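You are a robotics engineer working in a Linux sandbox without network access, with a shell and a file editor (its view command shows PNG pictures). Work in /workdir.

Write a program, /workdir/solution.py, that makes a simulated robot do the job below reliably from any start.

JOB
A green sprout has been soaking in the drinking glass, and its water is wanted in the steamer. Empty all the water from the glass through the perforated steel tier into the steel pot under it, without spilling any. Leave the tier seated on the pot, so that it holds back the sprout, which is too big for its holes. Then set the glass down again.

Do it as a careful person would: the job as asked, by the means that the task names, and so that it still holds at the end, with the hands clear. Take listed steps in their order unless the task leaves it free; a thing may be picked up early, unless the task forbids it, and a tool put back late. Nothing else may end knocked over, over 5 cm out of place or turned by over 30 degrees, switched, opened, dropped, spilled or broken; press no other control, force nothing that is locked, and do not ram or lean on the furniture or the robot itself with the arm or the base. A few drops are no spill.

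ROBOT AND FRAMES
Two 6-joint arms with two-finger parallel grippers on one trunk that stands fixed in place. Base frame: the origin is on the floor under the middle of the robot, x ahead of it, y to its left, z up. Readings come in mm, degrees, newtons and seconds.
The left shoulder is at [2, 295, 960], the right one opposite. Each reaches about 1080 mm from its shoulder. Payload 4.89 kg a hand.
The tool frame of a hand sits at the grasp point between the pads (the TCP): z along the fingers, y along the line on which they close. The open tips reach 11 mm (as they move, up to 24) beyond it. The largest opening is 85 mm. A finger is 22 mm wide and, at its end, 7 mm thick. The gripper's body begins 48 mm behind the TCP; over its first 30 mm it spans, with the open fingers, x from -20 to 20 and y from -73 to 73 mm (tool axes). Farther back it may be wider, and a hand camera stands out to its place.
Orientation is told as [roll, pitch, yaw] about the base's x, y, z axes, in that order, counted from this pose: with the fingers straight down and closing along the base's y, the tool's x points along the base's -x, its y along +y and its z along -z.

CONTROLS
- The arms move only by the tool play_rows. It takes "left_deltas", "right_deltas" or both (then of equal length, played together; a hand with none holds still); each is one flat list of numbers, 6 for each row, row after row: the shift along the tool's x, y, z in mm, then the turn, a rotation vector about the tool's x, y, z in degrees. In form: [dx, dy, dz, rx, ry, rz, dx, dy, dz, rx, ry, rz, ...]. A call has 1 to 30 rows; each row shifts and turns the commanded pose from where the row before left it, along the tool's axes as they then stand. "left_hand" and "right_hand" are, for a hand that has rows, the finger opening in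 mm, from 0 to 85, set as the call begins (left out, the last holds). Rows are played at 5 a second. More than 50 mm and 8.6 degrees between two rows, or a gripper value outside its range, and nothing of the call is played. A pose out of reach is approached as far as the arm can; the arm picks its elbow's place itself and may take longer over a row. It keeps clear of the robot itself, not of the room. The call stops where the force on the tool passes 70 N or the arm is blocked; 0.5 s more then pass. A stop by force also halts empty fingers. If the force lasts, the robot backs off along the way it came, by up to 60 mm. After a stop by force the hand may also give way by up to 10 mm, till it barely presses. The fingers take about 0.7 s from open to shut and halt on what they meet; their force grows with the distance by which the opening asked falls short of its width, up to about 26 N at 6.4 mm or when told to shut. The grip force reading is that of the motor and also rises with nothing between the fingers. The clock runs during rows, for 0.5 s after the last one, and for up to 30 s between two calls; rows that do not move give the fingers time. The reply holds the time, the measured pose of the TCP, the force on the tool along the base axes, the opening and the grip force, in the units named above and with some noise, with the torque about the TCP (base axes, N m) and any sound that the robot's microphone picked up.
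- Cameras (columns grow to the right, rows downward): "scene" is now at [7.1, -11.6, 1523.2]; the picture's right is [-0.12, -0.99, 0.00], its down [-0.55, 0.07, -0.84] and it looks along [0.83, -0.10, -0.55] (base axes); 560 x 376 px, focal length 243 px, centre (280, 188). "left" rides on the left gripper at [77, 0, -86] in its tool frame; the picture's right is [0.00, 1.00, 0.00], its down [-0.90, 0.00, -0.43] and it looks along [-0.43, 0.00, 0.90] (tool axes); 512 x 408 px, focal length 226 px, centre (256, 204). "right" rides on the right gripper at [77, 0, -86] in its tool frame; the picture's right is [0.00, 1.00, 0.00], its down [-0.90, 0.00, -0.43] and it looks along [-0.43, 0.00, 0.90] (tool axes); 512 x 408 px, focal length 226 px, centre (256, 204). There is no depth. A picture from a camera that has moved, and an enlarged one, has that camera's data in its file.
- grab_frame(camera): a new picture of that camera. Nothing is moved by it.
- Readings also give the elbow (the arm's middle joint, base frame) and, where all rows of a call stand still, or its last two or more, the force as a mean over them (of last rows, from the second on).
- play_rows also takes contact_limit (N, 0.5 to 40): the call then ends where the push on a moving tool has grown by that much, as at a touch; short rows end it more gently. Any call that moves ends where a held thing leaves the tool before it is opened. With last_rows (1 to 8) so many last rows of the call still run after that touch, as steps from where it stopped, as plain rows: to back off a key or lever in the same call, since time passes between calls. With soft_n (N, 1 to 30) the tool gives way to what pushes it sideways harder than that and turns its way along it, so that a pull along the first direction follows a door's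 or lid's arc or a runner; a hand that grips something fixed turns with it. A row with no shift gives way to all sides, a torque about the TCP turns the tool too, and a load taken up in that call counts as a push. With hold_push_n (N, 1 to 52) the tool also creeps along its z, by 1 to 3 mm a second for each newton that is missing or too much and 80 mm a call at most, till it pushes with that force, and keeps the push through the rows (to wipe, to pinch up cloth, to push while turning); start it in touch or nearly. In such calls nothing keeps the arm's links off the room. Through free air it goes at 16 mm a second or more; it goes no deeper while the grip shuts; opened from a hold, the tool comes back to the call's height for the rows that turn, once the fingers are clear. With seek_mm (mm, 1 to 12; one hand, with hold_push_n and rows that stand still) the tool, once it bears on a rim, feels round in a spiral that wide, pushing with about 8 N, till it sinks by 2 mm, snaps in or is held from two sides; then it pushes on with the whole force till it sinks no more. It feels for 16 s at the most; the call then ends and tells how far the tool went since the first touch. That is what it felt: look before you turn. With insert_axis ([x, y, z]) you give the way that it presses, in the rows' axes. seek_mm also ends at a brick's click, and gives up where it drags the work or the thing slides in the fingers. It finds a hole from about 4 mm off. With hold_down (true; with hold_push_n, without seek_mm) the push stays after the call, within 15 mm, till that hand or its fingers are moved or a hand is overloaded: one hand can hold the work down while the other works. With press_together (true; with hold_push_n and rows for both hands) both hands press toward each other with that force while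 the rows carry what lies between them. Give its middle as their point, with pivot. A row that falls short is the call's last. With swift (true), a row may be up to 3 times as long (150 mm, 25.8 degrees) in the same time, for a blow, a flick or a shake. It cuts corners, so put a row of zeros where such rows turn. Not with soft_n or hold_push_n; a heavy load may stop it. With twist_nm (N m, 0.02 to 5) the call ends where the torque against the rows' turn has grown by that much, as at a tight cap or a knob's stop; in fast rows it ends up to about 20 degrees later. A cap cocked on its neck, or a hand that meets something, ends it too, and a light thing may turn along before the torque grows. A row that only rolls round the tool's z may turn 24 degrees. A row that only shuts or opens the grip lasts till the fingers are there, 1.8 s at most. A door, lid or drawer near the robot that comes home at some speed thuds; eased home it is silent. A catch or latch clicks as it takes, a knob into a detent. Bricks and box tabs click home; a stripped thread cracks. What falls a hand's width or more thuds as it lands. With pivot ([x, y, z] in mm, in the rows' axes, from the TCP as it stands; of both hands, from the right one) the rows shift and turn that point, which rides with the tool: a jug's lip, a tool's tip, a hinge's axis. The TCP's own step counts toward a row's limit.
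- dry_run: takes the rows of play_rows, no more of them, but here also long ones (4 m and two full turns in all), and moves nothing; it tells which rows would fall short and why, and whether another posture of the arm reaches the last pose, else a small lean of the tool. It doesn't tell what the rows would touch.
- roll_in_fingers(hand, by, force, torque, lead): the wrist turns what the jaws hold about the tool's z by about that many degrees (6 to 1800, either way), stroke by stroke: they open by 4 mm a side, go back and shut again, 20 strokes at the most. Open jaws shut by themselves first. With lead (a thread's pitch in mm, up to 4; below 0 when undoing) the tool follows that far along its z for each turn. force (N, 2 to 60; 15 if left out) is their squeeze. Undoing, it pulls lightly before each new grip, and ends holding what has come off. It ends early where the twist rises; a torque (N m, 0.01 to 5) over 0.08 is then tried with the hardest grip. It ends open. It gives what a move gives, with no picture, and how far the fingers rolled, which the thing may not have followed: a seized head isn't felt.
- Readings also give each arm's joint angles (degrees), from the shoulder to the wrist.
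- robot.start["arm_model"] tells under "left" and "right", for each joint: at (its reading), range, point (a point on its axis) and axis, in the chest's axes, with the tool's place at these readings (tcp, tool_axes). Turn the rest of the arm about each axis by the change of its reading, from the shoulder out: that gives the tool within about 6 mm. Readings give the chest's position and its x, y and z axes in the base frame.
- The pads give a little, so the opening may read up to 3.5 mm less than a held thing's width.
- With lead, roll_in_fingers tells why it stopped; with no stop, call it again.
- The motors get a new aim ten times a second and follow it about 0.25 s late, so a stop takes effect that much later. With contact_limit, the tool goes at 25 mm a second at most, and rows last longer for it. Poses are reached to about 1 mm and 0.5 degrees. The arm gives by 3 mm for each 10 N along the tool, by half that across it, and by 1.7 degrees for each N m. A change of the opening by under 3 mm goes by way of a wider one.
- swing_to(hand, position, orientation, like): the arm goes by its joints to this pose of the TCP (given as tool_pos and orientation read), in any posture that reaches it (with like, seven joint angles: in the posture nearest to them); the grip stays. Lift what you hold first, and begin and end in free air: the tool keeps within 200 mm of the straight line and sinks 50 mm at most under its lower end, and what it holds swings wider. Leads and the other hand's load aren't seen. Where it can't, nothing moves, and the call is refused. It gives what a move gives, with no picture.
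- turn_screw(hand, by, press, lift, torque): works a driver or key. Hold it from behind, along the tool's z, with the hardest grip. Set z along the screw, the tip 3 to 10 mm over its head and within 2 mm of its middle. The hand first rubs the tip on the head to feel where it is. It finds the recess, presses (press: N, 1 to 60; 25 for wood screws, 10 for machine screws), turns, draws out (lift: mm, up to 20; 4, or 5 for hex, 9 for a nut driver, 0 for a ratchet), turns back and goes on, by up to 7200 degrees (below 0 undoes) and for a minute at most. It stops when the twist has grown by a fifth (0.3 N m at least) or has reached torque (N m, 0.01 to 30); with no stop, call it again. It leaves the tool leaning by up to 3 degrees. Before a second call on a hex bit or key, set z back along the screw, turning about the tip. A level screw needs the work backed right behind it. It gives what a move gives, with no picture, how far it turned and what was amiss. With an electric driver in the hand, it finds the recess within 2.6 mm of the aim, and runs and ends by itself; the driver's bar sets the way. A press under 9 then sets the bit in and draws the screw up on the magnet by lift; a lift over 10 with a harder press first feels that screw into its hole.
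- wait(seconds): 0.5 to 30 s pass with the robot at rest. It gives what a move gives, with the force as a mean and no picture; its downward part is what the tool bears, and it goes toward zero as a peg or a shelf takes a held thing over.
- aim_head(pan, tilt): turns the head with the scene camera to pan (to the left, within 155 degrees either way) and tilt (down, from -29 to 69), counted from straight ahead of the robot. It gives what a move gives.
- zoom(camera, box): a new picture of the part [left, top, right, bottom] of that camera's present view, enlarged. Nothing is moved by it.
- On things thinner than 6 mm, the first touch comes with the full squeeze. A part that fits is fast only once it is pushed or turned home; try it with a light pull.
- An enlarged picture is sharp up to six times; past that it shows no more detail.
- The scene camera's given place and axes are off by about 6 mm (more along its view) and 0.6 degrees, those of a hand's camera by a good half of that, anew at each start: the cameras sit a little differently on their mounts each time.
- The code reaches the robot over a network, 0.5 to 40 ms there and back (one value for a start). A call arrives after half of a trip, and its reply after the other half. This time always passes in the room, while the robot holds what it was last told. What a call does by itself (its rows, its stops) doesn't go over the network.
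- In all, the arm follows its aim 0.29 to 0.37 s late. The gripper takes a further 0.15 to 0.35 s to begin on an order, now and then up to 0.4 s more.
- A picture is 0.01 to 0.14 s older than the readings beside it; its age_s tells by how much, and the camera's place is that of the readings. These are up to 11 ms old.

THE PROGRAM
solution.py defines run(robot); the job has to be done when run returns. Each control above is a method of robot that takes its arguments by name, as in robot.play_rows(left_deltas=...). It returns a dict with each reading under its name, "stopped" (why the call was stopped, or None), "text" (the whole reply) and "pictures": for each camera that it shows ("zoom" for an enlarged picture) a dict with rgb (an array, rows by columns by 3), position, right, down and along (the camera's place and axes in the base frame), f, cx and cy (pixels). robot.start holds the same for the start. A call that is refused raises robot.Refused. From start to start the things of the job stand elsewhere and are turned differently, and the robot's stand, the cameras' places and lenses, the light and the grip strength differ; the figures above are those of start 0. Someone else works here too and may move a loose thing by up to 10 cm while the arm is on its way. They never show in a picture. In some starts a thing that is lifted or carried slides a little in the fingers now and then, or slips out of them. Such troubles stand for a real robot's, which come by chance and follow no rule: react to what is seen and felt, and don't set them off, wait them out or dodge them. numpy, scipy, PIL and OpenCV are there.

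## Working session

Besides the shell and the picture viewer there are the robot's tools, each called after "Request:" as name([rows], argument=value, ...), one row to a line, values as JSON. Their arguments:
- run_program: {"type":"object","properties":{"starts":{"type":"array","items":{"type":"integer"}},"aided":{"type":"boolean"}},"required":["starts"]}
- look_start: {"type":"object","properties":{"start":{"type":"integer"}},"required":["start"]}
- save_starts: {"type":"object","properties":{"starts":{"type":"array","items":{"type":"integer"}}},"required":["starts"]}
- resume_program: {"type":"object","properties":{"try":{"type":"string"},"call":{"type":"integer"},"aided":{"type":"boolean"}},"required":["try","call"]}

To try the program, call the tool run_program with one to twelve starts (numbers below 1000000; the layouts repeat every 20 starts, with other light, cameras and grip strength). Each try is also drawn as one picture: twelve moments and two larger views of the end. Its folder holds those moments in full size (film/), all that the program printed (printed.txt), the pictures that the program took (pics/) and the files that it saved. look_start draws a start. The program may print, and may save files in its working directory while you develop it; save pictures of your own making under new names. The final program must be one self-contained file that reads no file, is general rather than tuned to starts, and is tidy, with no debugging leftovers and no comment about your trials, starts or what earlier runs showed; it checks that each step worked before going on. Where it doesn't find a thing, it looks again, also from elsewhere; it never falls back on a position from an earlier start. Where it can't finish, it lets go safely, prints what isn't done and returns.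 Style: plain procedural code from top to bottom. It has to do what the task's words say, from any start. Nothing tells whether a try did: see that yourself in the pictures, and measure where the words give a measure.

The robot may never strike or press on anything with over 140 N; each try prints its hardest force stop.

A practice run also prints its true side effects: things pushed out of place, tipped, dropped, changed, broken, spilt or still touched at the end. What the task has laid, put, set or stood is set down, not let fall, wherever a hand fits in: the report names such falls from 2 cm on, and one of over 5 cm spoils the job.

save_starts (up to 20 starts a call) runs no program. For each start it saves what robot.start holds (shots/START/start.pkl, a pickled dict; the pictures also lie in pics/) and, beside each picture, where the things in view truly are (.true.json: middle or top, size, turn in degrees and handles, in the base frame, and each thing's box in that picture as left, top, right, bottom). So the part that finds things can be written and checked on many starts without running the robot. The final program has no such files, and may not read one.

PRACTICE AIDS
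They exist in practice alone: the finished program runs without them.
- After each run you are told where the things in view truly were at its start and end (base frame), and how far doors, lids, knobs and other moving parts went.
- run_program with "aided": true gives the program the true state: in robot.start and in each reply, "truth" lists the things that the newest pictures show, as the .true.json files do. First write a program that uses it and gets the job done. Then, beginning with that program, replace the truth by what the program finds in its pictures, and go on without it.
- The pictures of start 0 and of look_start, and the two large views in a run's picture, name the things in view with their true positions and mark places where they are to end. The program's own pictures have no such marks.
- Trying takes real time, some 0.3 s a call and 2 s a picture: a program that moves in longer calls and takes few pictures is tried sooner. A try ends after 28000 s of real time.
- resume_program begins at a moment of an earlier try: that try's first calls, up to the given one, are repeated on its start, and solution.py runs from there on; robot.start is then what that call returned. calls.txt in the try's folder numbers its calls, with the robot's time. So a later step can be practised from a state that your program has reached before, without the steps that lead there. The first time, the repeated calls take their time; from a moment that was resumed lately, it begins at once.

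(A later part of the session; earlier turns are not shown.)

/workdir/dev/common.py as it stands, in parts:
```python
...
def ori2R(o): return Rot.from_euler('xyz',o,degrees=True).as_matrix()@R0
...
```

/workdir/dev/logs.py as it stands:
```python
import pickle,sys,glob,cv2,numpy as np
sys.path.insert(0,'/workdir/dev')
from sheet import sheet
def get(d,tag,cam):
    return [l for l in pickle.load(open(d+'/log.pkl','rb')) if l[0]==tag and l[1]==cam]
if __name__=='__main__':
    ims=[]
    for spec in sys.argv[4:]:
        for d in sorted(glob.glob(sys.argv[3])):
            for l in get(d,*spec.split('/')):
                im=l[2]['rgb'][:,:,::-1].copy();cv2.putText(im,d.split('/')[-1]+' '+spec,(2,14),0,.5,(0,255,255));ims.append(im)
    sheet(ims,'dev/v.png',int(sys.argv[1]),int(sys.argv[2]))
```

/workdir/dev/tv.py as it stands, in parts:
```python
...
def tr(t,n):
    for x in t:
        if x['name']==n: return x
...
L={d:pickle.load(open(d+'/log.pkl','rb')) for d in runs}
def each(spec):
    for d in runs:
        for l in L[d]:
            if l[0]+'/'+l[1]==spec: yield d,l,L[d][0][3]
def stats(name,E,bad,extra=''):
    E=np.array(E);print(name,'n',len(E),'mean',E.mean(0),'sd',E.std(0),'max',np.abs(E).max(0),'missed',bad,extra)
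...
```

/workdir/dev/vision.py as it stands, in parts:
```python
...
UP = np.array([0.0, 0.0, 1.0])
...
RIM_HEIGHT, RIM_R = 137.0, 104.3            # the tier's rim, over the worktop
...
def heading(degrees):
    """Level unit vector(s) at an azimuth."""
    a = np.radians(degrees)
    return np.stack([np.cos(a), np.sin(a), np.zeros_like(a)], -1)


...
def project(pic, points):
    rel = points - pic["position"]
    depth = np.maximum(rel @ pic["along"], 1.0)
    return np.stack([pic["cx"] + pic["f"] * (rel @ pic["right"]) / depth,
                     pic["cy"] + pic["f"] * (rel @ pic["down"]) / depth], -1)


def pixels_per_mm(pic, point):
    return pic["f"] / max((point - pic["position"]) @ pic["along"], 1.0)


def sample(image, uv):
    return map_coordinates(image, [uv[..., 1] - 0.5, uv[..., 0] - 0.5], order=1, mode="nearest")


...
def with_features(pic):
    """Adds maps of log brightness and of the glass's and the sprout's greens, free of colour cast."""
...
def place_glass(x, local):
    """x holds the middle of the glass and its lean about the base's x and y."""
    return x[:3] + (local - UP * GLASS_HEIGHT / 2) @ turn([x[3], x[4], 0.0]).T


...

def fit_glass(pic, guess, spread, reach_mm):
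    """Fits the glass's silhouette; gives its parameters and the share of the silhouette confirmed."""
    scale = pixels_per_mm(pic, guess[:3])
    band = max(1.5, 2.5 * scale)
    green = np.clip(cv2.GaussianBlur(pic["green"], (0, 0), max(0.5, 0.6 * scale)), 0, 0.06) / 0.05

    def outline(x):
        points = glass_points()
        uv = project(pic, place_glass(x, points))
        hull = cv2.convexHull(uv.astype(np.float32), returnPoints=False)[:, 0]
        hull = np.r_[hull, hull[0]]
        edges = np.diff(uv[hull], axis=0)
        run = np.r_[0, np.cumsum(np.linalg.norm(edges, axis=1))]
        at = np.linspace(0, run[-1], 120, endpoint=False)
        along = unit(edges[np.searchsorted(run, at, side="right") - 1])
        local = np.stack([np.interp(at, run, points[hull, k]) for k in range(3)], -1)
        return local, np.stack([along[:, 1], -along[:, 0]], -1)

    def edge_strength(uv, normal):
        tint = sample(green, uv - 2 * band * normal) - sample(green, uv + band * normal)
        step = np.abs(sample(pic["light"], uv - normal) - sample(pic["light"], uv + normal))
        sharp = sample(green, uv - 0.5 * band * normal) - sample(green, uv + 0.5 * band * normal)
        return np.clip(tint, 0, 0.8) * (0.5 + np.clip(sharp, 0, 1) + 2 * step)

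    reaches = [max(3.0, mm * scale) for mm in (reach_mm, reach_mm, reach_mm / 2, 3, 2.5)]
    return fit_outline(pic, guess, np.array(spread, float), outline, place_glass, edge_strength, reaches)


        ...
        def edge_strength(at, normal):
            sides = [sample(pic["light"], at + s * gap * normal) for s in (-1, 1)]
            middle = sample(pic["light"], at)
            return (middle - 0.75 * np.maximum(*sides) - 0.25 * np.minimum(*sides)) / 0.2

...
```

View /workdir/dev/v.png

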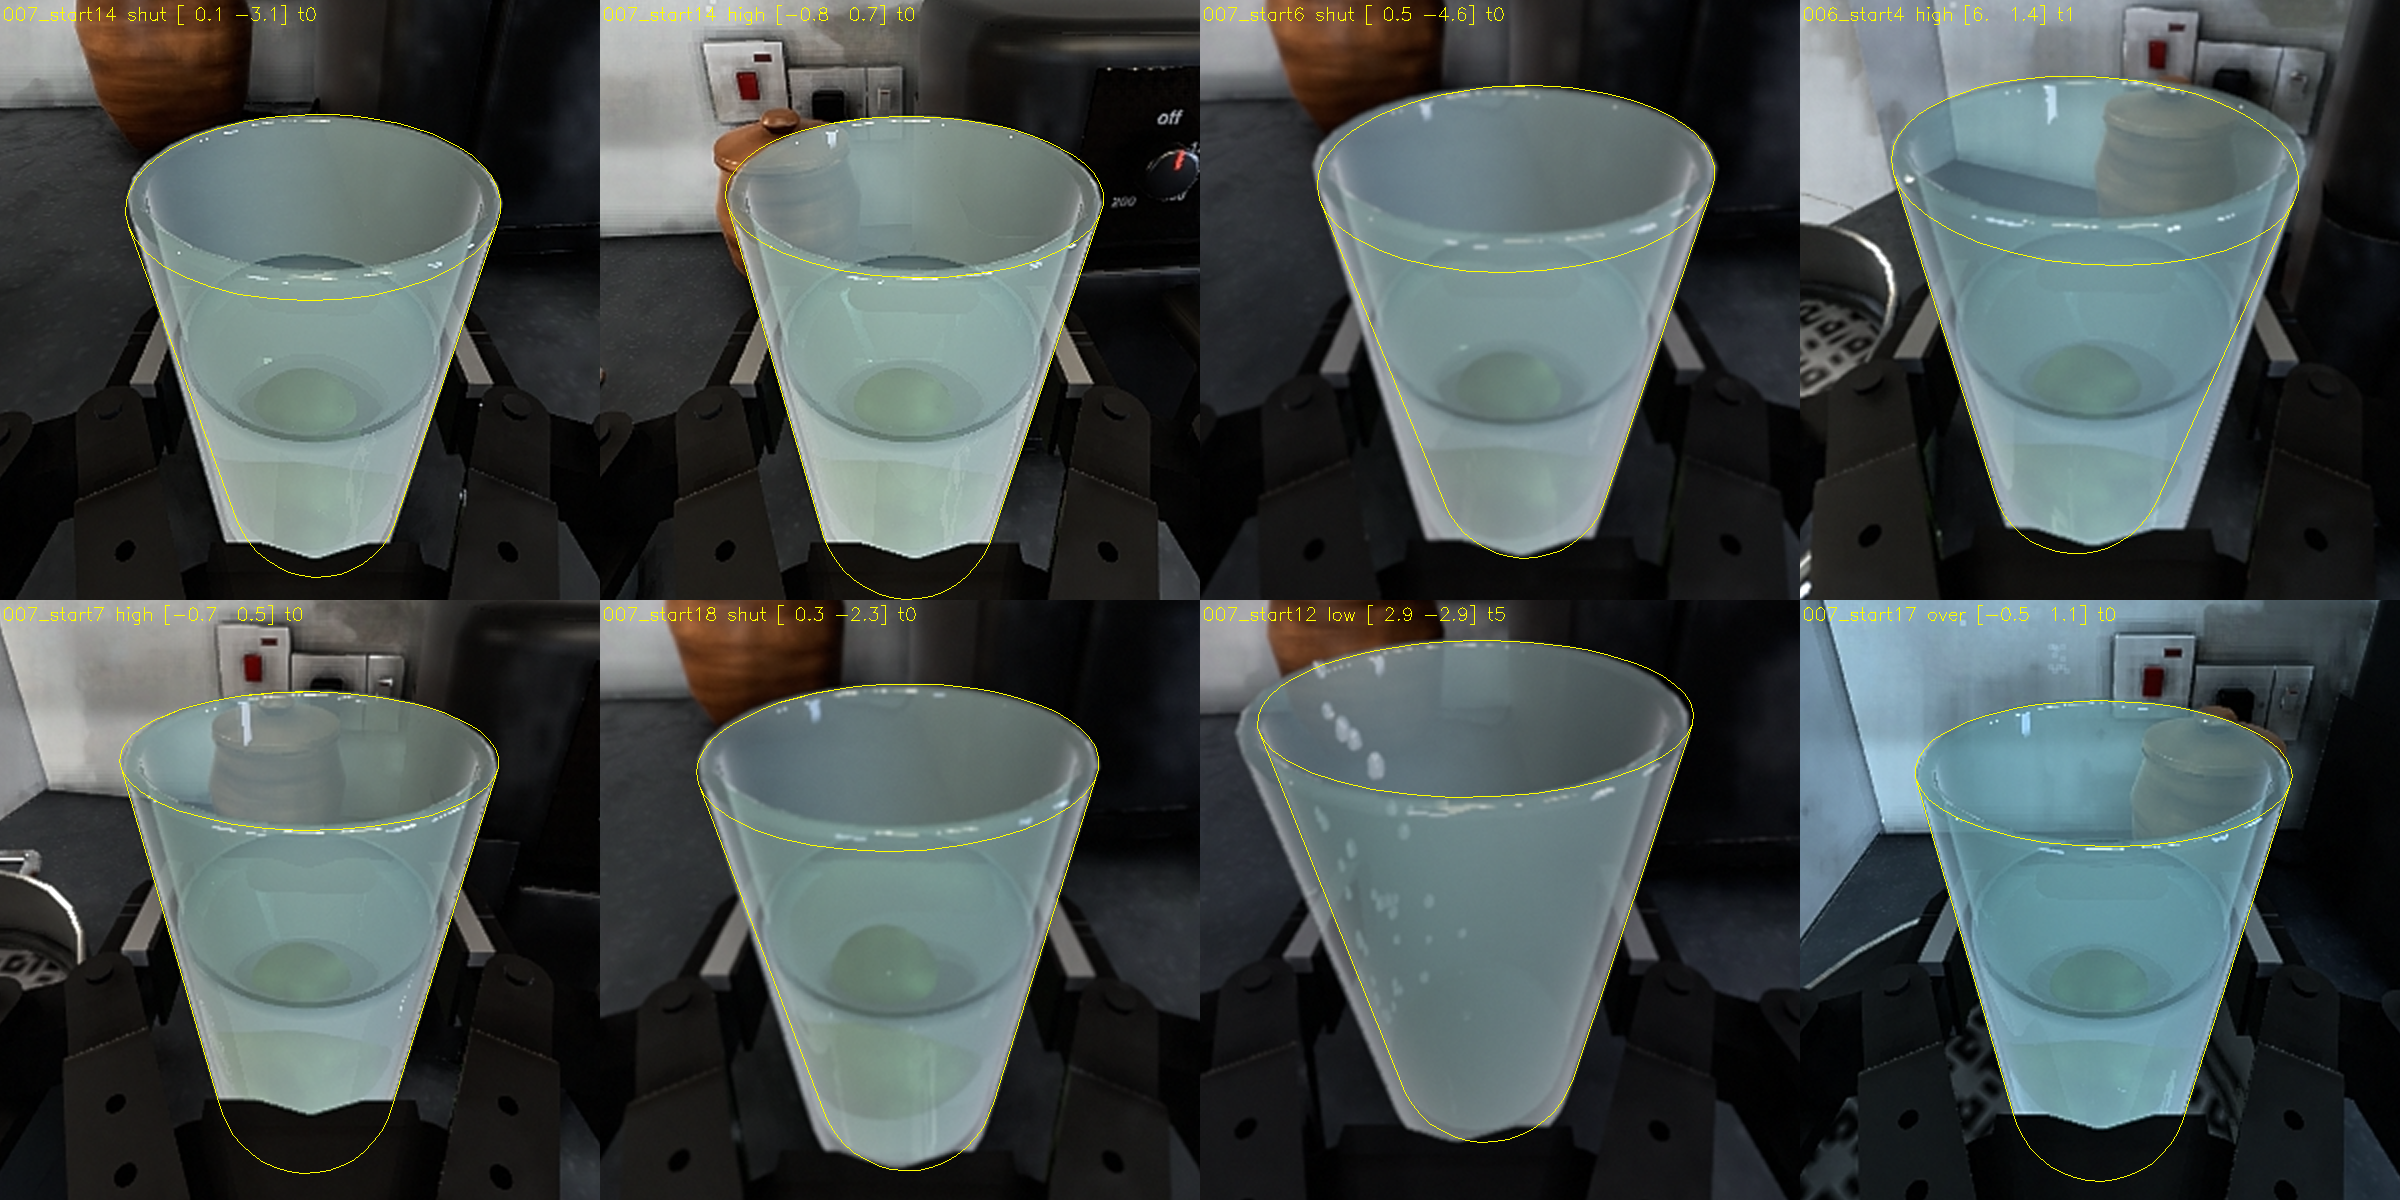

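```bash
cd /workdir && python3 - <<'E'
s=open('dev/vision.py').read()
s=s.replace("def fit_glass(pic, guess, spread, reach_mm):","def fit_glass(pic, guess, spread, reach_mm, above=-1.0):")
s=s.replace("        return local, np.stack([along[:, 1], -along[:, 0]], -1)\n\n    def edge_strength(uv, normal):\n        tint","        seen = local[:, 2] > above\n        return local[seen], np.stack([along[seen, 1], -along[seen, 0]], -1)\n\n    def edge_strength(uv, normal):\n        tint")
open('dev/vision.py','w').write(s)
E
cat > dev/cal4.py <<'E'
import sys;sys.path.insert(0,'dev')
from tv import *
from common import ori2R
def contents(pic,x):
    toward=pic['position']-x[:3];az=np.degrees(np.arctan2(toward[1],toward[0]))
    z=np.arange(22,96,.5)[:,None,None]
    local=heading(az+np.arange(-30,31,5.))*(28+8*z/112)+UP*z
    uv=project(pic,place_glass(x,local))
    prof=np.median(sample(pic['light'],uv),1)
    dip=np.minimum(prof[:-12],prof[12:])-prof[6:-6]
    leaf=np.median(sample(pic['leaf'],uv),1)
    return dip.max(),22+3+dip.argmax()*.5,leaf.max()-np.median(leaf)
E=[];T=[]
for d in runs:
    if d.endswith('start2'): continue
    D={l[0]+'/'+l[1]:l for l in L[d]}
    s=d[-8:]
    for k in ['shut','lift','high','over','up','low']:
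        l=D[k+'/right'];pic=with_features(l[2]);p,R=np.array(l[4]['right_tool_pos']),ori2R(l[4]['right_orientation'])
        x,c=fit_glass(pic,np.r_[p-UP*3,0,0] if k=='shut' else np.r_[p+R@m,R@w][:5],[8,8,8,6,6],10,20);t=tr(l[3],'glass')
        m=(x[:3]-p)@R;w=np.r_[x[3:],0]@R
        if k=='shut': m0=m;w0=w;t0=(np.array(t['centre'])-p)@R
        E.append(np.r_[m-m0-((np.array(t['centre'])-p)@R-t0),np.linalg.norm(w-w0)-t['tilt'],c*100,w0[1:]])
        if k in('high','over','up','low'): s+=' | %s %.3f@%d %.3f'%((k,)+contents(pic,x))
    print(s)
stats('inhand',E,[],np.min(E,0))
for spec in ['survey/right','end/right','end/rightzoom','end/scenezoom']:
    out=[]
    for d,l,t00 in each(spec):
        pic=with_features(l[2]);rim=np.array(tr(t00,'lower steamer tier')['centre'])+[0,0,28]
        uv=project(pic,rim+heading(np.arange(0,360,10.))*(RIM_R-3));mask=np.zeros(pic['leaf'].shape,np.uint8)
        cv2.fillConvexPoly(mask,uv.astype(np.int32),1)
        out.append(int(((pic['leaf']>.06)&(mask>0)).sum()/pixels_per_mm(pic,rim-UP*35)**2))
    print(spec,out)
E
python3 dev/cal4.py
```

```text
6_start0 | high 0.155@73 0.015 | over 0.133@73 0.019 | up 0.012@85 0.005 | low 0.005@74 0.003
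_start15 | high 0.126@74 0.019 | over 0.105@78 0.010 | up 0.009@88 0.004 | low 0.014@91 0.003
6_start4 | high 0.129@75 0.014 | over 0.112@74 0.022 | up 0.014@74 0.004 | low 0.012@25 0.003
6_start5 | high 0.135@74 0.016 | over 0.102@74 0.011 | up 0.019@75 0.002 | low 0.010@84 0.003
7_start1 | high 0.143@74 0.016 | over 0.141@74 0.013 | up 0.010@54 0.002 | low 0.010@72 0.003
_start11 | high 0.110@74 0.018 | over 0.110@75 0.014 | up 0.010@62 0.004 | low 0.014@70 0.004
_start12 | high 0.084@76 0.018 | over 0.121@76 0.017 | up 0.012@86 0.002 | low 0.008@77 0.002
_start14 | high 0.122@75 0.016 | over 0.106@75 0.014 | up 0.018@75 0.004 | low 0.008@80 0.002
_start16 | high 0.146@74 0.017 | over 0.137@73 0.015 | up 0.014@75 0.003 | low 0.012@68 0.004
_start17 | high 0.153@74 0.021 | over 0.153@74 0.015 | up 0.009@25 0.004 | low 0.010@86 0.003
_start18 | high 0.115@75 0.027 | over 0.128@74 0.020 | up 0.011@45 0.004 | low 0.005@66 0.002
7_start3 | high 0.136@74 0.018 | over 0.138@77 0.016 | up 0.018@66 0.003 | low 0.011@78 0.001
7_start6 | high 0.127@75 0.017 | over 0.113@75 0.014 | up 0.009@90 0.003 | low 0.007@89 0.003
7_start7 | high 0.127@74 0.011 | over 0.144@74 0.022 | up 0.015@28 0.003 | low 0.010@31 0.003
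7_start8 | high 0.117@74 0.021 | over 0.113@74 0.021 | up 0.012@72 0.003 | low 0.005@71 0.003
inhand n 90 mean [-0.1 -0.1  0.   0.3 94.7 -0.4 -0. ] sd [0.5 0.6 1.1 1.  4.7 0.9 0.6] max [  1.6   2.2   6.4   4.2 100.    2.9   2.3] missed [] [-1.2 -2.2 -4.  -0.8 71.7 -0.9 -2.3]
survey/right [0, 0, 0, 0, 0, 0, 0, 0, 0, 0, 0, 0, 0, 0, 0, 0]
end/right [874, 930, 949, 1073, 813, 891, 936, 831, 893, 898, 990, 0, 902, 909, 839, 901]
end/rightzoom [802, 850, 822, 922, 712, 771, 778, 731, 799, 763, 850, 0, 787, 782, 731, 776]
end/scenezoom [808, 358, 572, 811, 689, 644, 565, 692, 679, 711, 722, 0, 721, 741, 552, 481]
```

Create /workdir/solution.py:
```python
"""Empties the drinking glass through the steamer's perforated tier and sets the glass down again.

The right hand holds the glass from the side and tips it about its lip over the middle of the tier.
Lengths are in mm and angles in degrees, in the base frame unless a name or comment says otherwise.
"""
import cv2
import numpy as np
from numpy.linalg import norm
from scipy.ndimage import map_coordinates
from scipy.optimize import least_squares
from scipy.spatial.transform import Rotation

UP = np.array([0.0, 0.0, 1.0])
LEVEL = np.array([1.0, 1.0, 0.0])
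FINGERS_DOWN = np.diag([-1.0, 1.0, -1.0])

# Sizes of the things.
GLASS_HEIGHT, GLASS_TOP_R, GLASS_FOOT_R = 112.0, 36.0, 28.0
RIM_HEIGHT, RIM_R = 137.0, 104.3            # the tier's rim, over the worktop
PLATE_DEPTH, PLATE_R = 52.0, 80.0           # the perforated plate, under the rim
HANDLE_OUT, HANDLE_HALF, HANDLE_DEPTHS = 139.0, 35.0, (13.0, 66.0)

# The hand in tool axes: half its open outline as (z, y), and its corners while it holds the glass.
HAND_OUTLINE = [(11, 0), (11, 50), (-10, 51), (-25, 54), (-35, 64), (-48, 73), (-80, 73), (-100, 55),
                (-142, 45), (-200, 48), (-300, 48)]
HAND_CORNERS = np.array([(sx * x, sy * y, z) for sx in (-1, 1) for sy in (-1, 1)
                         for x, y, z in [(11, 40, 20), (11, 42, -20), (20, 68, -48), (20, 68, -80),
                                         (32, 32, -95), (32, 32, -142)]]
                        + [(x, y, z) for x in (62, 96) for y in (-18, 18) for z in (-72, -108)], float)

# Postures close to the robot, and the head's pan and tilt and the hand's azimuth for looking around.
LEFT_ASIDE, RIGHT_ASIDE = np.array([320.0, 340.0, 1290.0]), np.array([400.0, -400.0, 1280.0])
READY, READY_JOINTS = np.array([560.0, -380.0, 1220.0]), [-17, -7, 0, 98, -23, -56, -14]
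VIEWS = [(0, 35, 35), (15, 40, 55), (-15, 40, 15), (40, 40, 75), (-40, 40, -15)]

# Holding and pouring. A pose at the glass is (distance behind its axis, height over its foot, pitch).
OPEN, GRIP = 85.0, 56.0
ABOVE, BEHIND, CLOSE, GRASP = (200, 200, 15), (180, 60, 4), (90, 60, 4), (-3, 58, 4)
LIFTED, RAISED = (-3, 78, 4), (30, 223, 4)
TILTS_TO_BRIM = [2, 6, 11, 16, 21, 26, 31, 35, 38, 40]
TILTS_POURING = [*range(42, 101, 2), 103, 108, 114, 120, 126, 130]
ATTEMPTS = 6

NOW = {}                                    # the latest readings


def require(condition, setback):
    if not condition:
        raise RuntimeError(setback)


# ---------------------------------------------------------------- geometry

def unit(v):
    return v / norm(v, axis=-1, keepdims=True)


def heading(azimuth):
    """Level unit vector(s) at an azimuth."""
    a = np.radians(azimuth)
    return np.stack([np.cos(a), np.sin(a), np.zeros_like(a)], -1)


def azimuth_of(v):
    return float(np.degrees(np.arctan2(v[1], v[0])))


def turn(rotation_vector):
    return Rotation.from_rotvec(rotation_vector, degrees=True).as_matrix()


def turn_between(axes, other_axes):
    """The rotation vector, in the first axes, that leads to the other axes."""
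    return Rotation.from_matrix(axes.T @ other_axes).as_rotvec(degrees=True)


def level_hand(azimuth, pitch):
    """Tool axes with the fingers along an azimuth and pitched down, and the camera on top."""
    z = np.cos(np.radians(pitch)) * heading(azimuth) - np.sin(np.radians(pitch)) * UP
    y = heading(azimuth - 90.0)
    return np.column_stack([np.cross(y, z), y, z])


def pose_at(foot, azimuth, stand):
    behind, height, pitch = stand
    return foot - behind * heading(azimuth) + height * UP, level_hand(azimuth, pitch)


# ---------------------------------------------------------------- pictures

def project(pic, points):
    rel = points - pic["position"]
    depth = np.maximum(rel @ pic["along"], 1.0)
    return np.stack([pic["cx"] + pic["f"] * (rel @ pic["right"]) / depth,
                     pic["cy"] + pic["f"] * (rel @ pic["down"]) / depth], -1)


def pixels_per_mm(pic, point):
    return pic["f"] / max((point - pic["position"]) @ pic["along"], 50.0)


def sample(image, uv):
    return map_coordinates(image, [uv[..., 1] - 0.5, uv[..., 0] - 0.5], order=1, mode="nearest")


def in_view(pic, uv):
    height, width = pic["rgb"].shape[:2]
    return (uv[..., 0] > 2) & (uv[..., 0] < width - 2) & (uv[..., 1] > 2) & (uv[..., 1] < height - 2)


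def silhouette(pic, points):
    """The pixels that a convex body covers."""
    corners = np.clip(project(pic, points) - 0.5, -4000, 4000).round().astype(np.int32)
    return cv2.fillConvexPoly(np.zeros(pic["light"].shape, np.uint8), cv2.convexHull(corners), 1) > 0


def with_features(pic):
    """Adds maps of log brightness and of the glass's and the sprout's greens, free of colour cast."""
    rgb = cv2.GaussianBlur(pic["rgb"].astype(np.float32), (0, 0), 0.7)
    pixels = rgb[::3, ::3].reshape(-1, 3) + 1.0
    low, high = np.percentile(pixels[:, 1], [40, 97])
    pixels = pixels[(pixels[:, 1] >= low) & (pixels[:, 1] <= high)]
    chroma = np.log(pixels / pixels[:, 1:2])
    cast = np.median(chroma, 0)
    for _ in range(3):
        off = norm(chroma - cast, axis=1)
        cast = chroma[off <= max(0.12, np.percentile(off, 10))].mean(0)
    r, g, b = np.moveaxis(rgb / np.exp(cast).astype(np.float32), -1, 0)
    return dict(pic, light=np.log((r + g + b) / 3 + 20),
                tint=np.minimum(g - 0.6 * r - 0.4 * b, 3 * (g - b) + 0.2 * g) / (g + 40),
                leaf=np.minimum(g - r, 0.5 * (g - b)) / (g + 40))


def camera_offset(pic):
    """How far a hand camera sits to the right of its given place, from the gripper's symmetry."""
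    down, across = np.gradient(cv2.GaussianBlur(pic["light"], (0, 0), 1.0)[int(pic["cy"]) + 20:])
    size = np.sqrt(down ** 2 + across ** 2 + 0.02 ** 2)
    down, across = down / size, across / size
    shifts = np.arange(-36, 37)
    match = [np.mean((down * np.roll(down[:, ::-1], s, 1) - across * np.roll(across[:, ::-1], s, 1))[:, 36:-36])
             for s in shifts]
    gripper_depth = 83.0
    return -shifts[np.argmax(match)] / 2 * gripper_depth / pic["f"]


def fit_outline(pic, guess, spread, outline, place, edge_strength, reaches):
    """Pulls a model's outline onto edges; gives its parameters and the share of it that found an edge."""
    x = np.array(guess, float)
    for reach in reaches:
        local, normal = outline(x)
        uv = project(pic, place(x, local))
        steps = np.arange(-reach, reach + 0.01, 0.25)
        strength = edge_strength(uv[:, None] + normal[:, None] * steps[:, None], normal[:, None])
        target = uv + normal * steps[(strength * (1 - 0.3 * (steps / reach) ** 2)).argmax(1), None]
        weight = np.clip(strength.max(1), 0, 1) * in_view(pic, target)

        def miss(y):
            return ((project(pic, place(y, local)) - target) * normal).sum(1)

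        x = least_squares(lambda y: np.r_[weight * miss(y), (y - guess) / spread], x,
                          loss="cauchy", f_scale=max(0.7, reach / 5)).x
    return x, float(np.mean((weight > 0.4) & (np.abs(miss(x)) < 0.5 * reach)))


# ---------------------------------------------------------------- seeing the glass

def glass_points():
    """Points round the foot, then as many round the top, from the middle of the foot."""
    ring = heading(np.arange(0, 360, 7.5))
    return np.vstack([ring * GLASS_FOOT_R, ring * GLASS_TOP_R + UP * GLASS_HEIGHT])


def place_glass(glass, local):
    """A glass is given by its middle and its lean about the base's x and y."""
    return glass[:3] + (local - UP * GLASS_HEIGHT / 2) @ turn([glass[3], glass[4], 0.0]).T


def fit_glass(pic, guess, spread, reach_mm, hidden_below=-1.0):
    """Fits the glass's silhouette; gives the glass and the share of its silhouette that is confirmed."""
    scale = pixels_per_mm(pic, guess[:3])
    band = max(1.5, 2.5 * scale)
    tint = np.clip(cv2.GaussianBlur(pic["tint"], (0, 0), max(0.5, 0.6 * scale)), 0, 0.06) / 0.05

    def outline(glass):
        points = glass_points()
        uv = project(pic, place_glass(glass, points))
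        hull = cv2.convexHull(uv.astype(np.float32), returnPoints=False)[:, 0]
        hull = np.r_[hull, hull[0]]
        edges = np.diff(uv[hull], axis=0)
        length = np.r_[0, np.cumsum(norm(edges, axis=1))]
        at = np.linspace(0, length[-1], 120, endpoint=False)
        along = unit(edges[np.searchsorted(length, at, side="right") - 1])
        local = np.stack([np.interp(at, length, points[hull, k]) for k in range(3)], -1)
        seen = local[:, 2] > hidden_below
        return local[seen], np.stack([along[seen, 1], -along[seen, 0]], -1)

    def edge_strength(uv, normal):
        inside = sample(tint, uv - 2 * band * normal) - sample(tint, uv + band * normal)
        sharp = sample(tint, uv - 0.5 * band * normal) - sample(tint, uv + 0.5 * band * normal)
        step = np.abs(sample(pic["light"], uv - normal) - sample(pic["light"], uv + normal))
        return np.clip(inside, 0, 0.8) * (0.5 + np.clip(sharp, 0, 1) + 2 * step)

    reaches = [max(3.0, mm * scale) for mm in (reach_mm, reach_mm, reach_mm / 2, 3, 2.5)]
    return fit_outline(pic, guess, np.array(spread, float), outline, place_glass, edge_strength, reaches)


def find_glass(pic):
    """The middle of the foot of the glass that stands upright within reach, or None."""
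    tinted = (cv2.GaussianBlur(pic["tint"], (0, 0), 0.8) > 0.035).astype(np.uint8)
    tinted = cv2.morphologyEx(tinted, cv2.MORPH_OPEN, np.ones((3, 3), np.uint8))
    _, labels, stats, centres = cv2.connectedComponentsWithStats(tinted)
    best, best_score = None, 0.62
    for k in 1 + np.argsort(-stats[1:, cv2.CC_STAT_AREA])[:20]:
        area = stats[k, cv2.CC_STAT_AREA]
        if area < 60:
            break
        ray = (pic["along"] + pic["right"] * (centres[k, 0] - pic["cx"]) / pic["f"]
               + pic["down"] * (centres[k, 1] - pic["cy"]) / pic["f"])
        depth = pic["f"] * np.sqrt(GLASS_HEIGHT * 2 * GLASS_TOP_R / area)
        for _ in range(2):
            body = place_glass(np.r_[pic["position"] + ray * depth, 0, 0], glass_points())
            depth *= np.sqrt(max(silhouette(pic, body).sum(), 1) / area)
        middle = pic["position"] + ray * depth
        if not (300 < middle[0] < 1500 and abs(middle[1]) < 800 and 550 < middle[2] < 1200):
            continue
        glass, confirmed = fit_glass(pic, np.r_[middle, 0, 0], [60, 60, 60, 0.001, 0.001], 14)
        covered, blob = silhouette(pic, place_glass(glass, glass_points())), labels == k
        score = 0.5 * confirmed + 0.5 * (covered & blob).sum() / (covered | blob).sum()
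        if score > best_score:
            best, best_score = glass[:3] - UP * GLASS_HEIGHT / 2, score
    return best


def shows_water(pic, glass):
    """Whether the dark line of a water surface crosses the near wall of the held glass."""
    heights = np.arange(22, 96, 0.5)[:, None, None]
    radii = np.interp(heights, [0, GLASS_HEIGHT], [GLASS_FOOT_R, GLASS_TOP_R])
    wall = heading(azimuth_of(pic["position"] - glass[:3]) + np.arange(-30, 31, 5.0)) * radii + UP * heights
    light = np.median(sample(pic["light"], project(pic, place_glass(glass, wall))), axis=1)
    return (np.minimum(light[:-12], light[12:]) - light[6:-6]).max() > 0.05


# ---------------------------------------------------------------- seeing the steamer

def plate_contrast(pic, rim):
    """Strength of the pattern of holes on the part of the plate that shows through the tier's opening."""
    disc = (heading(np.arange(0, 360, 5.0))[:, None] * np.arange(10, PLATE_R - 8, 4.0)[:, None]).reshape(-1, 3)
    points, eye = rim - UP * PLATE_DEPTH + disc, pic["position"]
    crossing = eye + (points - eye) * (rim[2] - eye[2]) / (points[:, 2:] - eye[2])
    uv = project(pic, points[norm(crossing - rim, axis=1) < RIM_R - 10])
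    uv = uv[in_view(pic, uv)]
    if len(uv) < 40:
        return 0.0
    smooth = cv2.GaussianBlur(pic["light"], (0, 0), max(1.5, 8 * pixels_per_mm(pic, rim)))
    return float(np.median(np.abs(sample(pic["light"] - smooth, uv))))


def rim_candidates(pic, near, span):
    """Middles of rim-sized circles level with near and within span of it, with their votes, best first."""
    cell = 2.5
    offsets = np.arange(-span - 115, span + 115.1, cell)
    grid = near + np.stack(np.meshgrid(offsets, offsets, [0.0], indexing="ij"), -1)[:, :, 0]
    uv = project(pic, grid)
    light = cv2.GaussianBlur(pic["light"], (0, 0), max(0.3, 1.2 * pixels_per_mm(pic, near)))
    gx, gy = np.gradient(sample(light, uv))
    edge = (gx + 1j * gy) ** 2 / (gx ** 2 + gy ** 2 + 0.03 ** 2) * in_view(pic, uv)
    around = np.arange(-46, 47) * cell
    around = around[:, None] + 1j * around + 1e-6
    ring = np.exp(-0.5 * ((np.abs(around) - RIM_R) / 3.0) ** 2)
    kernel = ring / ring.sum() * (around / np.abs(around)) ** 2
    votes = sum(cv2.filter2D(part(edge).astype(np.float32), -1, part(kernel).astype(np.float32),
                             borderType=cv2.BORDER_CONSTANT) for part in (np.real, np.imag))
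    votes[norm(grid - near, axis=-1) > span] = 0
    peaks = (votes == cv2.dilate(votes, np.ones((9, 9)))) & (votes > 0.12)
    return sorted(zip(grid[peaks], votes[peaks]), key=lambda peak: -peak[1])[:6]


def fit_rim(pic, guess):
    """Fits the tier's bright rim; gives its middle and the share of it that is confirmed."""
    scale = pixels_per_mm(pic, guess)
    gap = max(1.5, 2.2 * scale)

    def outline(rim):
        local = heading(np.arange(0, 360, 3.0)) * RIM_R
        along = unit(project(pic, rim + local + 0.01 * np.cross(UP, local)) - project(pic, rim + local))
        return local, np.stack([along[:, 1], -along[:, 0]], -1)

    def edge_strength(uv, normal):
        sides = [sample(pic["light"], uv + s * gap * normal) for s in (-1, 1)]
        return (sample(pic["light"], uv) - 0.75 * np.maximum(*sides) - 0.25 * np.minimum(*sides)) / 0.2

    reaches = [max(2.5, mm * scale) for mm in (6, 5, 3, 3)]
    return fit_outline(pic, guess, np.array([30.0, 30.0, 10.0]), outline, np.add, edge_strength, reaches)


def find_steamer(pic, near, span):
    """The middle of the tier's rim, a circle with a perforated plate under it, or None."""
    best, best_score = None, 0.0
    for guess, votes in rim_candidates(pic, near, span):
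        rim, confirmed = fit_rim(pic, guess)
        holes = plate_contrast(pic, rim)
        score = confirmed + votes + 3 * min(holes, 0.15)
        if confirmed > 0.45 and holes > 0.04 and score > best_score:
            best, best_score = rim, score
    return best


def handle_points(azimuth):
    """Points along the four wire handles of the tier and the pot, from the middle of the rim."""
    wire = ([(out, s * HANDLE_HALF) for out in np.arange(RIM_R + 4, HANDLE_OUT - 4, 5.0) for s in (-1, 1)]
            + [(HANDLE_OUT, y) for y in np.arange(-HANDLE_HALF + 5, HANDLE_HALF - 4, 5.0)])
    return np.array([s * out * heading(azimuth) + y * heading(azimuth + 90.0) - UP * depth
                     for out, y in wire for s in (-1, 1) for depth in HANDLE_DEPTHS])


def find_handles(pic, rim):
    """The azimuth of the line through the handles, which glint, or None."""
    scale = pixels_per_mm(pic, rim)
    size = 2 * int(8 * scale + 1) + 1
    glint = cv2.morphologyEx(pic["light"], cv2.MORPH_TOPHAT, np.ones((size, size), np.uint8))
    glint = cv2.GaussianBlur(np.minimum(glint, 0.6), (0, 0), max(0.5, 2 * scale))
    azimuths, scores = np.arange(0, 180, 2.0), []
    for azimuth in azimuths:
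        points = handle_points(azimuth)
        sight = points[:, None] + unit(pic["position"] - rim - points)[:, None] * np.arange(0, 300, 5.0)[:, None]
        hidden = ((norm(sight[..., :2], axis=-1) < RIM_R) & (sight[..., 2] < 2)).any(1)
        uv = project(pic, rim + points[~hidden])
        scores.append(sample(glint, uv[in_view(pic, uv)]).sum() / (len(uv) + 10))
    scores = np.array(scores)
    best = azimuths[scores.argmax()]
    rival = scores[np.abs((azimuths - best + 90) % 180 - 90) > 45].max()
    return best if scores.max() > 1.25 * rival else None


def shows_sprout(pic, rim):
    """Whether a patch of leaf green lies within the tier's opening."""
    opening = silhouette(pic, rim + heading(np.arange(0, 360, 10.0)) * RIM_R)
    return (opening & (pic["leaf"] > 0.06)).sum() > 150 * pixels_per_mm(pic, rim) ** 2


# ---------------------------------------------------------------- moving and looking

def tool_pose(hand="right"):
    axes = Rotation.from_euler("xyz", NOW[hand + "_orientation"], degrees=True).as_matrix() @ FINGERS_DOWN
    return np.array(NOW[hand + "_tool_pos"], float), axes


def rows_through(poses, hand="right"):
    """The flat list of rows that leads from where the tool is through the poses."""
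    rows = []
    for (position, axes), (next_position, next_axes) in zip([tool_pose(hand), *poses], poses):
        rows += [*((next_position - position) @ axes), *turn_between(axes, next_axes)]
    return [float(value) for value in rows]


def in_reach(robot, poses):
    return "every row is in reach" in robot.dry_run(right_deltas=rows_through(poses))["text"]


def play(robot, poses, hand="right"):
    """Goes through the poses, one to a row, and checks that the tool has got there."""
    for first in range(0, len(poses), 30):
        part = poses[first:first + 30]
        NOW.update(robot.play_rows(**{hand + "_deltas": rows_through(part, hand)}))
        require(not NOW["stopped"], NOW["stopped"])
        position, axes = tool_pose(hand)
        require(norm(position - part[-1][0]) < 12 and norm(turn_between(axes, part[-1][1])) < 4,
                "the hand fell short of its pose")


def move(robot, position, axes, step=40.0, hand="right"):
    """Goes along a straight line, easing in and out, by step mm a row at most, and comes to rest."""
    start, start_axes = tool_pose(hand)
    spin = turn_between(start_axes, axes)
    count = int(1.6 * max(norm(position - start), 5.5 * norm(spin)) / step) + 1
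    shares = np.r_[(1 - np.cos(np.pi * np.arange(1, count + 1) / count)) / 2, 1.0]
    play(robot, [(start + s * (position - start), start_axes @ turn(s * spin)) for s in shares], hand)


def set_fingers(robot, opening):
    NOW.update(robot.play_rows(right_deltas=[0.0] * 24, right_hand=opening))


def holds_glass():
    return GRIP + 1.2 < NOW["right_opening"] < 2 * GLASS_TOP_R


def look(robot, camera):
    return with_features(robot.grab_frame(camera=camera)["pictures"][camera])


def look_from_hand(robot, job):
    pic = look(robot, "right")
    if "camera offset" not in job:
        job["camera offset"] = camera_offset(pic)
    return dict(pic, position=pic["position"] + job["camera offset"] * pic["right"])


def look_from_head(robot, job):
    """An enlarged picture of the steamer and what lies round it."""
    view = job["head view"]
    height, width = view["rgb"].shape[:2]
    middle = project(view, job["rim"] - UP * PLATE_DEPTH)
    half = 230 * pixels_per_mm(view, job["rim"])
    box = np.clip(np.r_[middle - half, middle + half], 0, [width, height, width, height])
    return with_features(robot.zoom(camera="scene", box=[int(edge) for edge in box])["pictures"]["zoom"])


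def follow_steamer(robot, job):
    """Looks at the steamer again; if it has been moved, notes its new place and says so."""
    pic = look_from_head(robot, job)
    seen = find_steamer(pic, job["rim from head"], 130)
    require(seen is not None, "the steamer is out of sight")
    shift = (seen - job["rim from head"]) * LEVEL
    if norm(shift) < 10:
        return False
    job.update({"rim": job["rim"] + shift, "rim from head": seen, "handles": find_handles(pic, seen)})
    return True


def see_glass_in_hand(robot, job):
    """Notes where the glass now lies in the level hand, and tells whether it shows water."""
    pic = look_from_hand(robot, job)
    position, axes = tool_pose()
    foot, top = (position + ring.mean(0) @ axes.T for ring in np.split(job["glass in hand"], 2))
    lean = np.degrees(np.cross(UP, unit(top - foot)))
    glass, confirmed = fit_glass(pic, np.r_[(foot + top) / 2, lean[:2]], [8, 8, 8, 6, 6], 12, hidden_below=20)
    require(confirmed > 0.55, "the glass is not seen between the fingers")
    job["glass in hand"] = (place_glass(glass, glass_points()) - position) @ axes
    return shows_water(pic, glass)


# ---------------------------------------------------------------- planning

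def gap_to_steamer(job, points):
    """The least level distance of the points from the steamer and its handles."""
    rel = (points - job["rim"]) * LEVEL
    if job["handles"] is None:
        return norm(rel, axis=1).min() - np.hypot(HANDLE_OUT, HANDLE_HALF) - 5
    along_and_across = np.abs(rel @ heading(job["handles"] + np.array([0.0, 90.0])).T)
    beyond_handles = np.maximum(along_and_across - [HANDLE_OUT + 5, HANDLE_HALF + 7], 0)
    return min(norm(rel, axis=1).min() - RIM_R, norm(beyond_handles, axis=1).min())


def hand_gap(job, foot, azimuth):
    """How closely the open hand passes the steamer on its way to or from a glass."""
    return gap_to_steamer(job, np.array([foot + (z - behind) * heading(azimuth) + s * y * heading(azimuth + 90.0)
                                         for z, y in HAND_OUTLINE for behind in range(0, 190, 10) for s in (-1, 1)]))


def choose_azimuth(robot, job, foot):
    """The direction from which the hand best reaches a glass at foot past the steamer, or None."""
    gaps = {azimuth: hand_gap(job, foot, azimuth) for azimuth in np.arange(0, 81, 2.5)}
    for azimuth in sorted(gaps, key=lambda a: 0.1 * abs(a - 40) - min(gaps[a], 45)):
        way = [pose_at(foot, azimuth, stand) for stand in (ABOVE, BEHIND, GRASP, RAISED)]
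        if gaps[azimuth] > 2 and in_reach(robot, way):
            return azimuth
    return None


def pouring_poses(job, azimuth, tilts):
    """Tool poses that tip the glass to the hand's left, with its lip low over the middle of the tier."""
    upright, toward = level_hand(azimuth, GRASP[2]), heading(azimuth + 70.0)
    glass = job["glass in hand"] @ upright.T
    top = np.split(glass, 2)[1]
    lip = top[(top @ toward).argmax()]
    parts = np.vstack([glass, HAND_CORNERS @ upright.T]) - lip
    poses = []
    for tilt in tilts:
        tipped = turn(np.cross(UP, toward) * tilt)
        height = np.interp(tilt, [0, 30], [28, 16]) - (parts @ tipped.T)[:, 2].min()
        short_of_middle = np.interp(tilt, [55, 90], [10, 30])
        poses.append((job["rim"] - toward * short_of_middle + UP * height - tipped @ lip, tipped @ upright))
    return poses


def choose_pouring_azimuth(robot, job):
    """A direction for the hand, about in line with the arm, in which the whole pour is in reach."""
    in_line = azimuth_of(job["rim"] - [60, -420, 0])
    for azimuth in in_line + np.array([5, -5, 15, -15]):
        if in_reach(robot, pouring_poses(job, azimuth, range(0, 131, 10))):
            return azimuth
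    raise RuntimeError("the steamer is out of reach")


def choose_spot(robot, job):
    """Where the glass stood or, if the steamer is in the way there, a little to the hand's right."""
    for shift in range(0, 81, 20):
        spot = job["foot"] + shift * heading(job["azimuth"] - 90.0)
        azimuth = choose_azimuth(robot, job, spot)
        if azimuth is not None and gap_to_steamer(job, spot + glass_points()) > 5:
            return spot, azimuth
    raise RuntimeError("there is no free spot for the glass")


# ---------------------------------------------------------------- the steps

def make_ready(robot):
    """Takes the left hand out of the view and holds the right one level, facing the work."""
    move(robot, LEFT_ASIDE, FINGERS_DOWN, hand="left")
    move(robot, RIGHT_ASIDE, FINGERS_DOWN)
    orientation = Rotation.from_matrix(level_hand(20, 20) @ FINGERS_DOWN.T).as_euler("xyz", degrees=True)
    NOW.update(robot.swing_to(hand="right", position=READY.tolist(), orientation=orientation.tolist(),
                              like=READY_JOINTS))
    require(not NOW["stopped"], NOW["stopped"])


def glance(robot, job, pan, tilt, azimuth):
    """Rough places of the glass's foot and the steamer's rim from one view of head and hand, or None."""
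    move(robot, READY, level_hand(azimuth, 20))
    NOW.update(robot.aim_head(pan=pan, tilt=tilt))
    pics = [look_from_hand(robot, job), look(robot, "scene")]
    for foot in (find_glass(pic) for pic in pics):
        if foot is not None:
            for rim in (find_steamer(pic, foot + UP * RIM_HEIGHT, 550) for pic in pics):
                if rim is not None and abs(rim[2] - foot[2] - RIM_HEIGHT) < 40:
                    return foot, rim
    return None


def survey(robot, job):
    """Finds the glass and the steamer, measures them from close by and keeps the head on the steamer."""
    for pan, tilt, azimuth in VIEWS:
        rough = glance(robot, job, pan, tilt, azimuth)
        if rough is None:
            continue
        foot, rim = rough
        move(robot, *pose_at((foot + rim - UP * RIM_HEIGHT) / 2, np.clip(azimuth, 15, 55), (340, 290, 20)))
        sight = rim - [0, 0, 1520]
        NOW.update(robot.aim_head(pan=azimuth_of(sight), tilt=float(np.degrees(np.arcsin(-unit(sight)[2])))))
        pic = look_from_hand(robot, job)
        foot, rim = find_glass(pic), find_steamer(pic, rim, 130)
        if foot is None or rim is None:
            continue
        job.update({"foot": foot, "rim": rim, "handles": find_handles(pic, rim), "head view": look(robot, "scene")})
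        pic = look_from_head(robot, job)
        job["rim from head"] = find_steamer(pic, rim, 30)
        if job["rim from head"] is None:
            continue
        if job["handles"] is None:
            job["handles"] = find_handles(pic, job["rim from head"])
        return
    raise RuntimeError("an upright glass and the steamer are not both to be seen")


def take_glass(robot, job):
    """Goes in from the side, looking at both things at every stop, grips the glass and raises it."""
    azimuth = choose_azimuth(robot, job, job["foot"])
    require(azimuth is not None, "the hand has no clear way to the glass")
    job["azimuth"] = azimuth
    for stand in (ABOVE, BEHIND, CLOSE):
        move(robot, *pose_at(job["foot"], azimuth, stand), step=30)
        foot = find_glass(look_from_hand(robot, job))
        require(foot is not None and norm((foot - job["foot"]) * LEVEL) < 20 and hand_gap(job, foot, azimuth) > 0,
                "the glass is no longer where it was")
        require(not follow_steamer(robot, job), "the steamer is no longer where it was")
        job["foot"] = foot
    job["rim"][2] = foot[2] + RIM_HEIGHT
    print("DEV foot", foot.round(1), "rim", job["rim"].round(1), job["handles"], "az", azimuth, "gap", round(hand_gap(job, foot, azimuth)))

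    position, axes = pose_at(foot, azimuth, GRASP)
    move(robot, position, axes, step=15)
    job["glass in hand"] = (foot + glass_points() - position) @ axes
    see_glass_in_hand(robot, job)
    print("DEV at", job["glass in hand"].mean(0).round(1))
    require(norm(job["glass in hand"].mean(0)[1:]) < 12, "the glass is not in the middle of the fingers")
    set_fingers(robot, GRIP)
    require(holds_glass(), "the fingers have not closed on the glass")
    job["holding"] = True
    for stand, step in ((LIFTED, 8), (RAISED, 20)):
        move(robot, *pose_at(foot, azimuth, stand), step=step)
        require(holds_glass(), "the glass has left the fingers")
    print("DEV", see_glass_in_hand(robot, job), NOW["right_opening"], NOW["right_grasp_force"], job["glass in hand"].mean(0).round(1))


def pour(robot, job):
    """Carries the glass over the tier, tips it slowly till it is past level, lets it drain and rights it."""
    follow_steamer(robot, job)
    for _ in range(4):
        azimuth = choose_pouring_azimuth(robot, job)
        move(robot, *pouring_poses(job, azimuth, [0])[0], step=20)
        require(holds_glass(), "the glass has left the fingers")
        see_glass_in_hand(robot, job)
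        if not follow_steamer(robot, job):
            break
    else:
        raise RuntimeError("the steamer does not stay in one place")

    try:
        play(robot, pouring_poses(job, azimuth, TILTS_TO_BRIM))
        play(robot, pouring_poses(job, azimuth, TILTS_POURING))
        NOW.update(robot.wait(seconds=3))
    finally:
        if holds_glass():
            tilt = norm(turn_between(level_hand(azimuth, GRASP[2]), tool_pose()[1]))
            play(robot, pouring_poses(job, azimuth, [*np.arange(tilt - 3, 0, -5.0), 0, 0]))
    require(holds_glass(), "the glass has left the fingers")
    require(not see_glass_in_hand(robot, job), "there is still water in the glass")
    job["emptied"] = True
    print("DEV", NOW["right_opening"], NOW["right_grasp_force"], job["glass in hand"].mean(0).round(1))


def set_down(robot, job):
    """Carries the glass to a free spot, lowers it till it bears on the worktop and opens the hand."""
    for _ in range(4):
        spot, azimuth = choose_spot(robot, job)
        move(robot, *pose_at(spot, azimuth, RAISED), step=25)
        if not follow_steamer(robot, job):
            break
    job.update({"foot": spot, "azimuth": azimuth})
    position, axes = pose_at(spot, azimuth, GRASP)
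    move(robot, position + UP * 40, axes, step=25)
    see_glass_in_hand(robot, job)
    position[2] = spot[2] - (job["glass in hand"] @ axes.T)[:, 2].min()
    move(robot, position + UP * 12, axes, step=12)
    descent = [(position + UP * height, axes) for height in np.arange(10, -15, -1.5)]
    NOW.update(robot.play_rows(right_deltas=rows_through(descent), contact_limit=3))
    print("DEV down", (tool_pose()[0] - position).round(1), NOW["right_force"], NOW["right_opening"], job["glass in hand"].mean(0).round(1))
    require(NOW["stopped"] and holds_glass(), "the glass does not bear on the worktop")
    job["holding"] = False
    set_fingers(robot, OPEN)


def withdraw(robot, job):
    """Opens the hand, draws it back out of the way of the glass and lifts it clear."""
    if NOW["right_opening"] < OPEN - 3:
        set_fingers(robot, OPEN)
    require(NOW["right_opening"] > OPEN - 3, "the fingers do not open")
    position, axes = tool_pose()
    if "azimuth" in job and position[2] < job["foot"][2] + RIM_HEIGHT + 30:
        back = max(0, CLOSE[0] - (job["foot"] - position) @ heading(job["azimuth"]))
        move(robot, position - back * heading(job["azimuth"]), axes, step=20)
        move(robot, *pose_at(job["foot"], job["azimuth"], ABOVE))
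    else:
        move(robot, position + UP * 30 - 50 * axes[:, 2], axes)


def let_go(robot, job):
    """Sets the glass down if it is held and takes the empty hand away."""
    if job["holding"] and not holds_glass():
        job.update({"holding": False, "slipped": True})
    if job["holding"]:
        set_down(robot, job)
    withdraw(robot, job)


def inspect(robot, job):
    """Checks that the glass stands upright, that the tier is seated and that it holds the sprout."""
    standing = find_glass(look_from_hand(robot, job))
    require(standing is not None and abs(standing[2] - job["foot"][2]) < 20, "the glass is not seen standing")
    move(robot, READY, level_hand(35, 20))
    pic = look_from_head(robot, job)
    rim = find_steamer(pic, job["rim from head"], 130)
    require(rim is not None and abs(rim[2] - job["rim from head"][2]) < 10, "the tier is not seen seated on the pot")
    if not shows_sprout(pic, rim):
        move(robot, *pose_at(rim, 40, (170, 175, 20)))
        job["emptied"] = shows_sprout(look_from_hand(robot, job), rim)
        require(job["emptied"], "the sprout is not seen on the tier")


def attempt(step, *arguments):
    """Runs a step and tells whether it worked."""
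    try:
        step(*arguments)
    except (RuntimeError, arguments[0].Refused) as setback:
        print(f"Setback: {setback}")
        return False
    return True


def whole_job(robot, job):
    survey(robot, job)
    if not job["emptied"]:
        take_glass(robot, job)
        pour(robot, job)
        let_go(robot, job)
    inspect(robot, job)


def run(robot):
    NOW.update(robot.start)
    job = {"holding": False, "emptied": False, "slipped": False}
    done = False
    if attempt(make_ready, robot):
        for _ in range(ATTEMPTS):
            done = attempt(whole_job, robot, job)
            if done or not any(attempt(let_go, robot, job) for _ in range(3)):
                break
    if job["slipped"]:
        print("Not done: the glass slipped out of the fingers, so water may have been spilt.")
    if not job["emptied"]:
        print("Not done: the glass has not been emptied into the steamer.")
    elif not done:
        print("Not done: the glass standing free and the tier seated on the pot are not confirmed.")
    else:
        print("The glass is empty and stands on the worktop; the seated tier holds the sprout.")
```

```text
Existing file was successfully overwritten at /workdir/solution.py
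```

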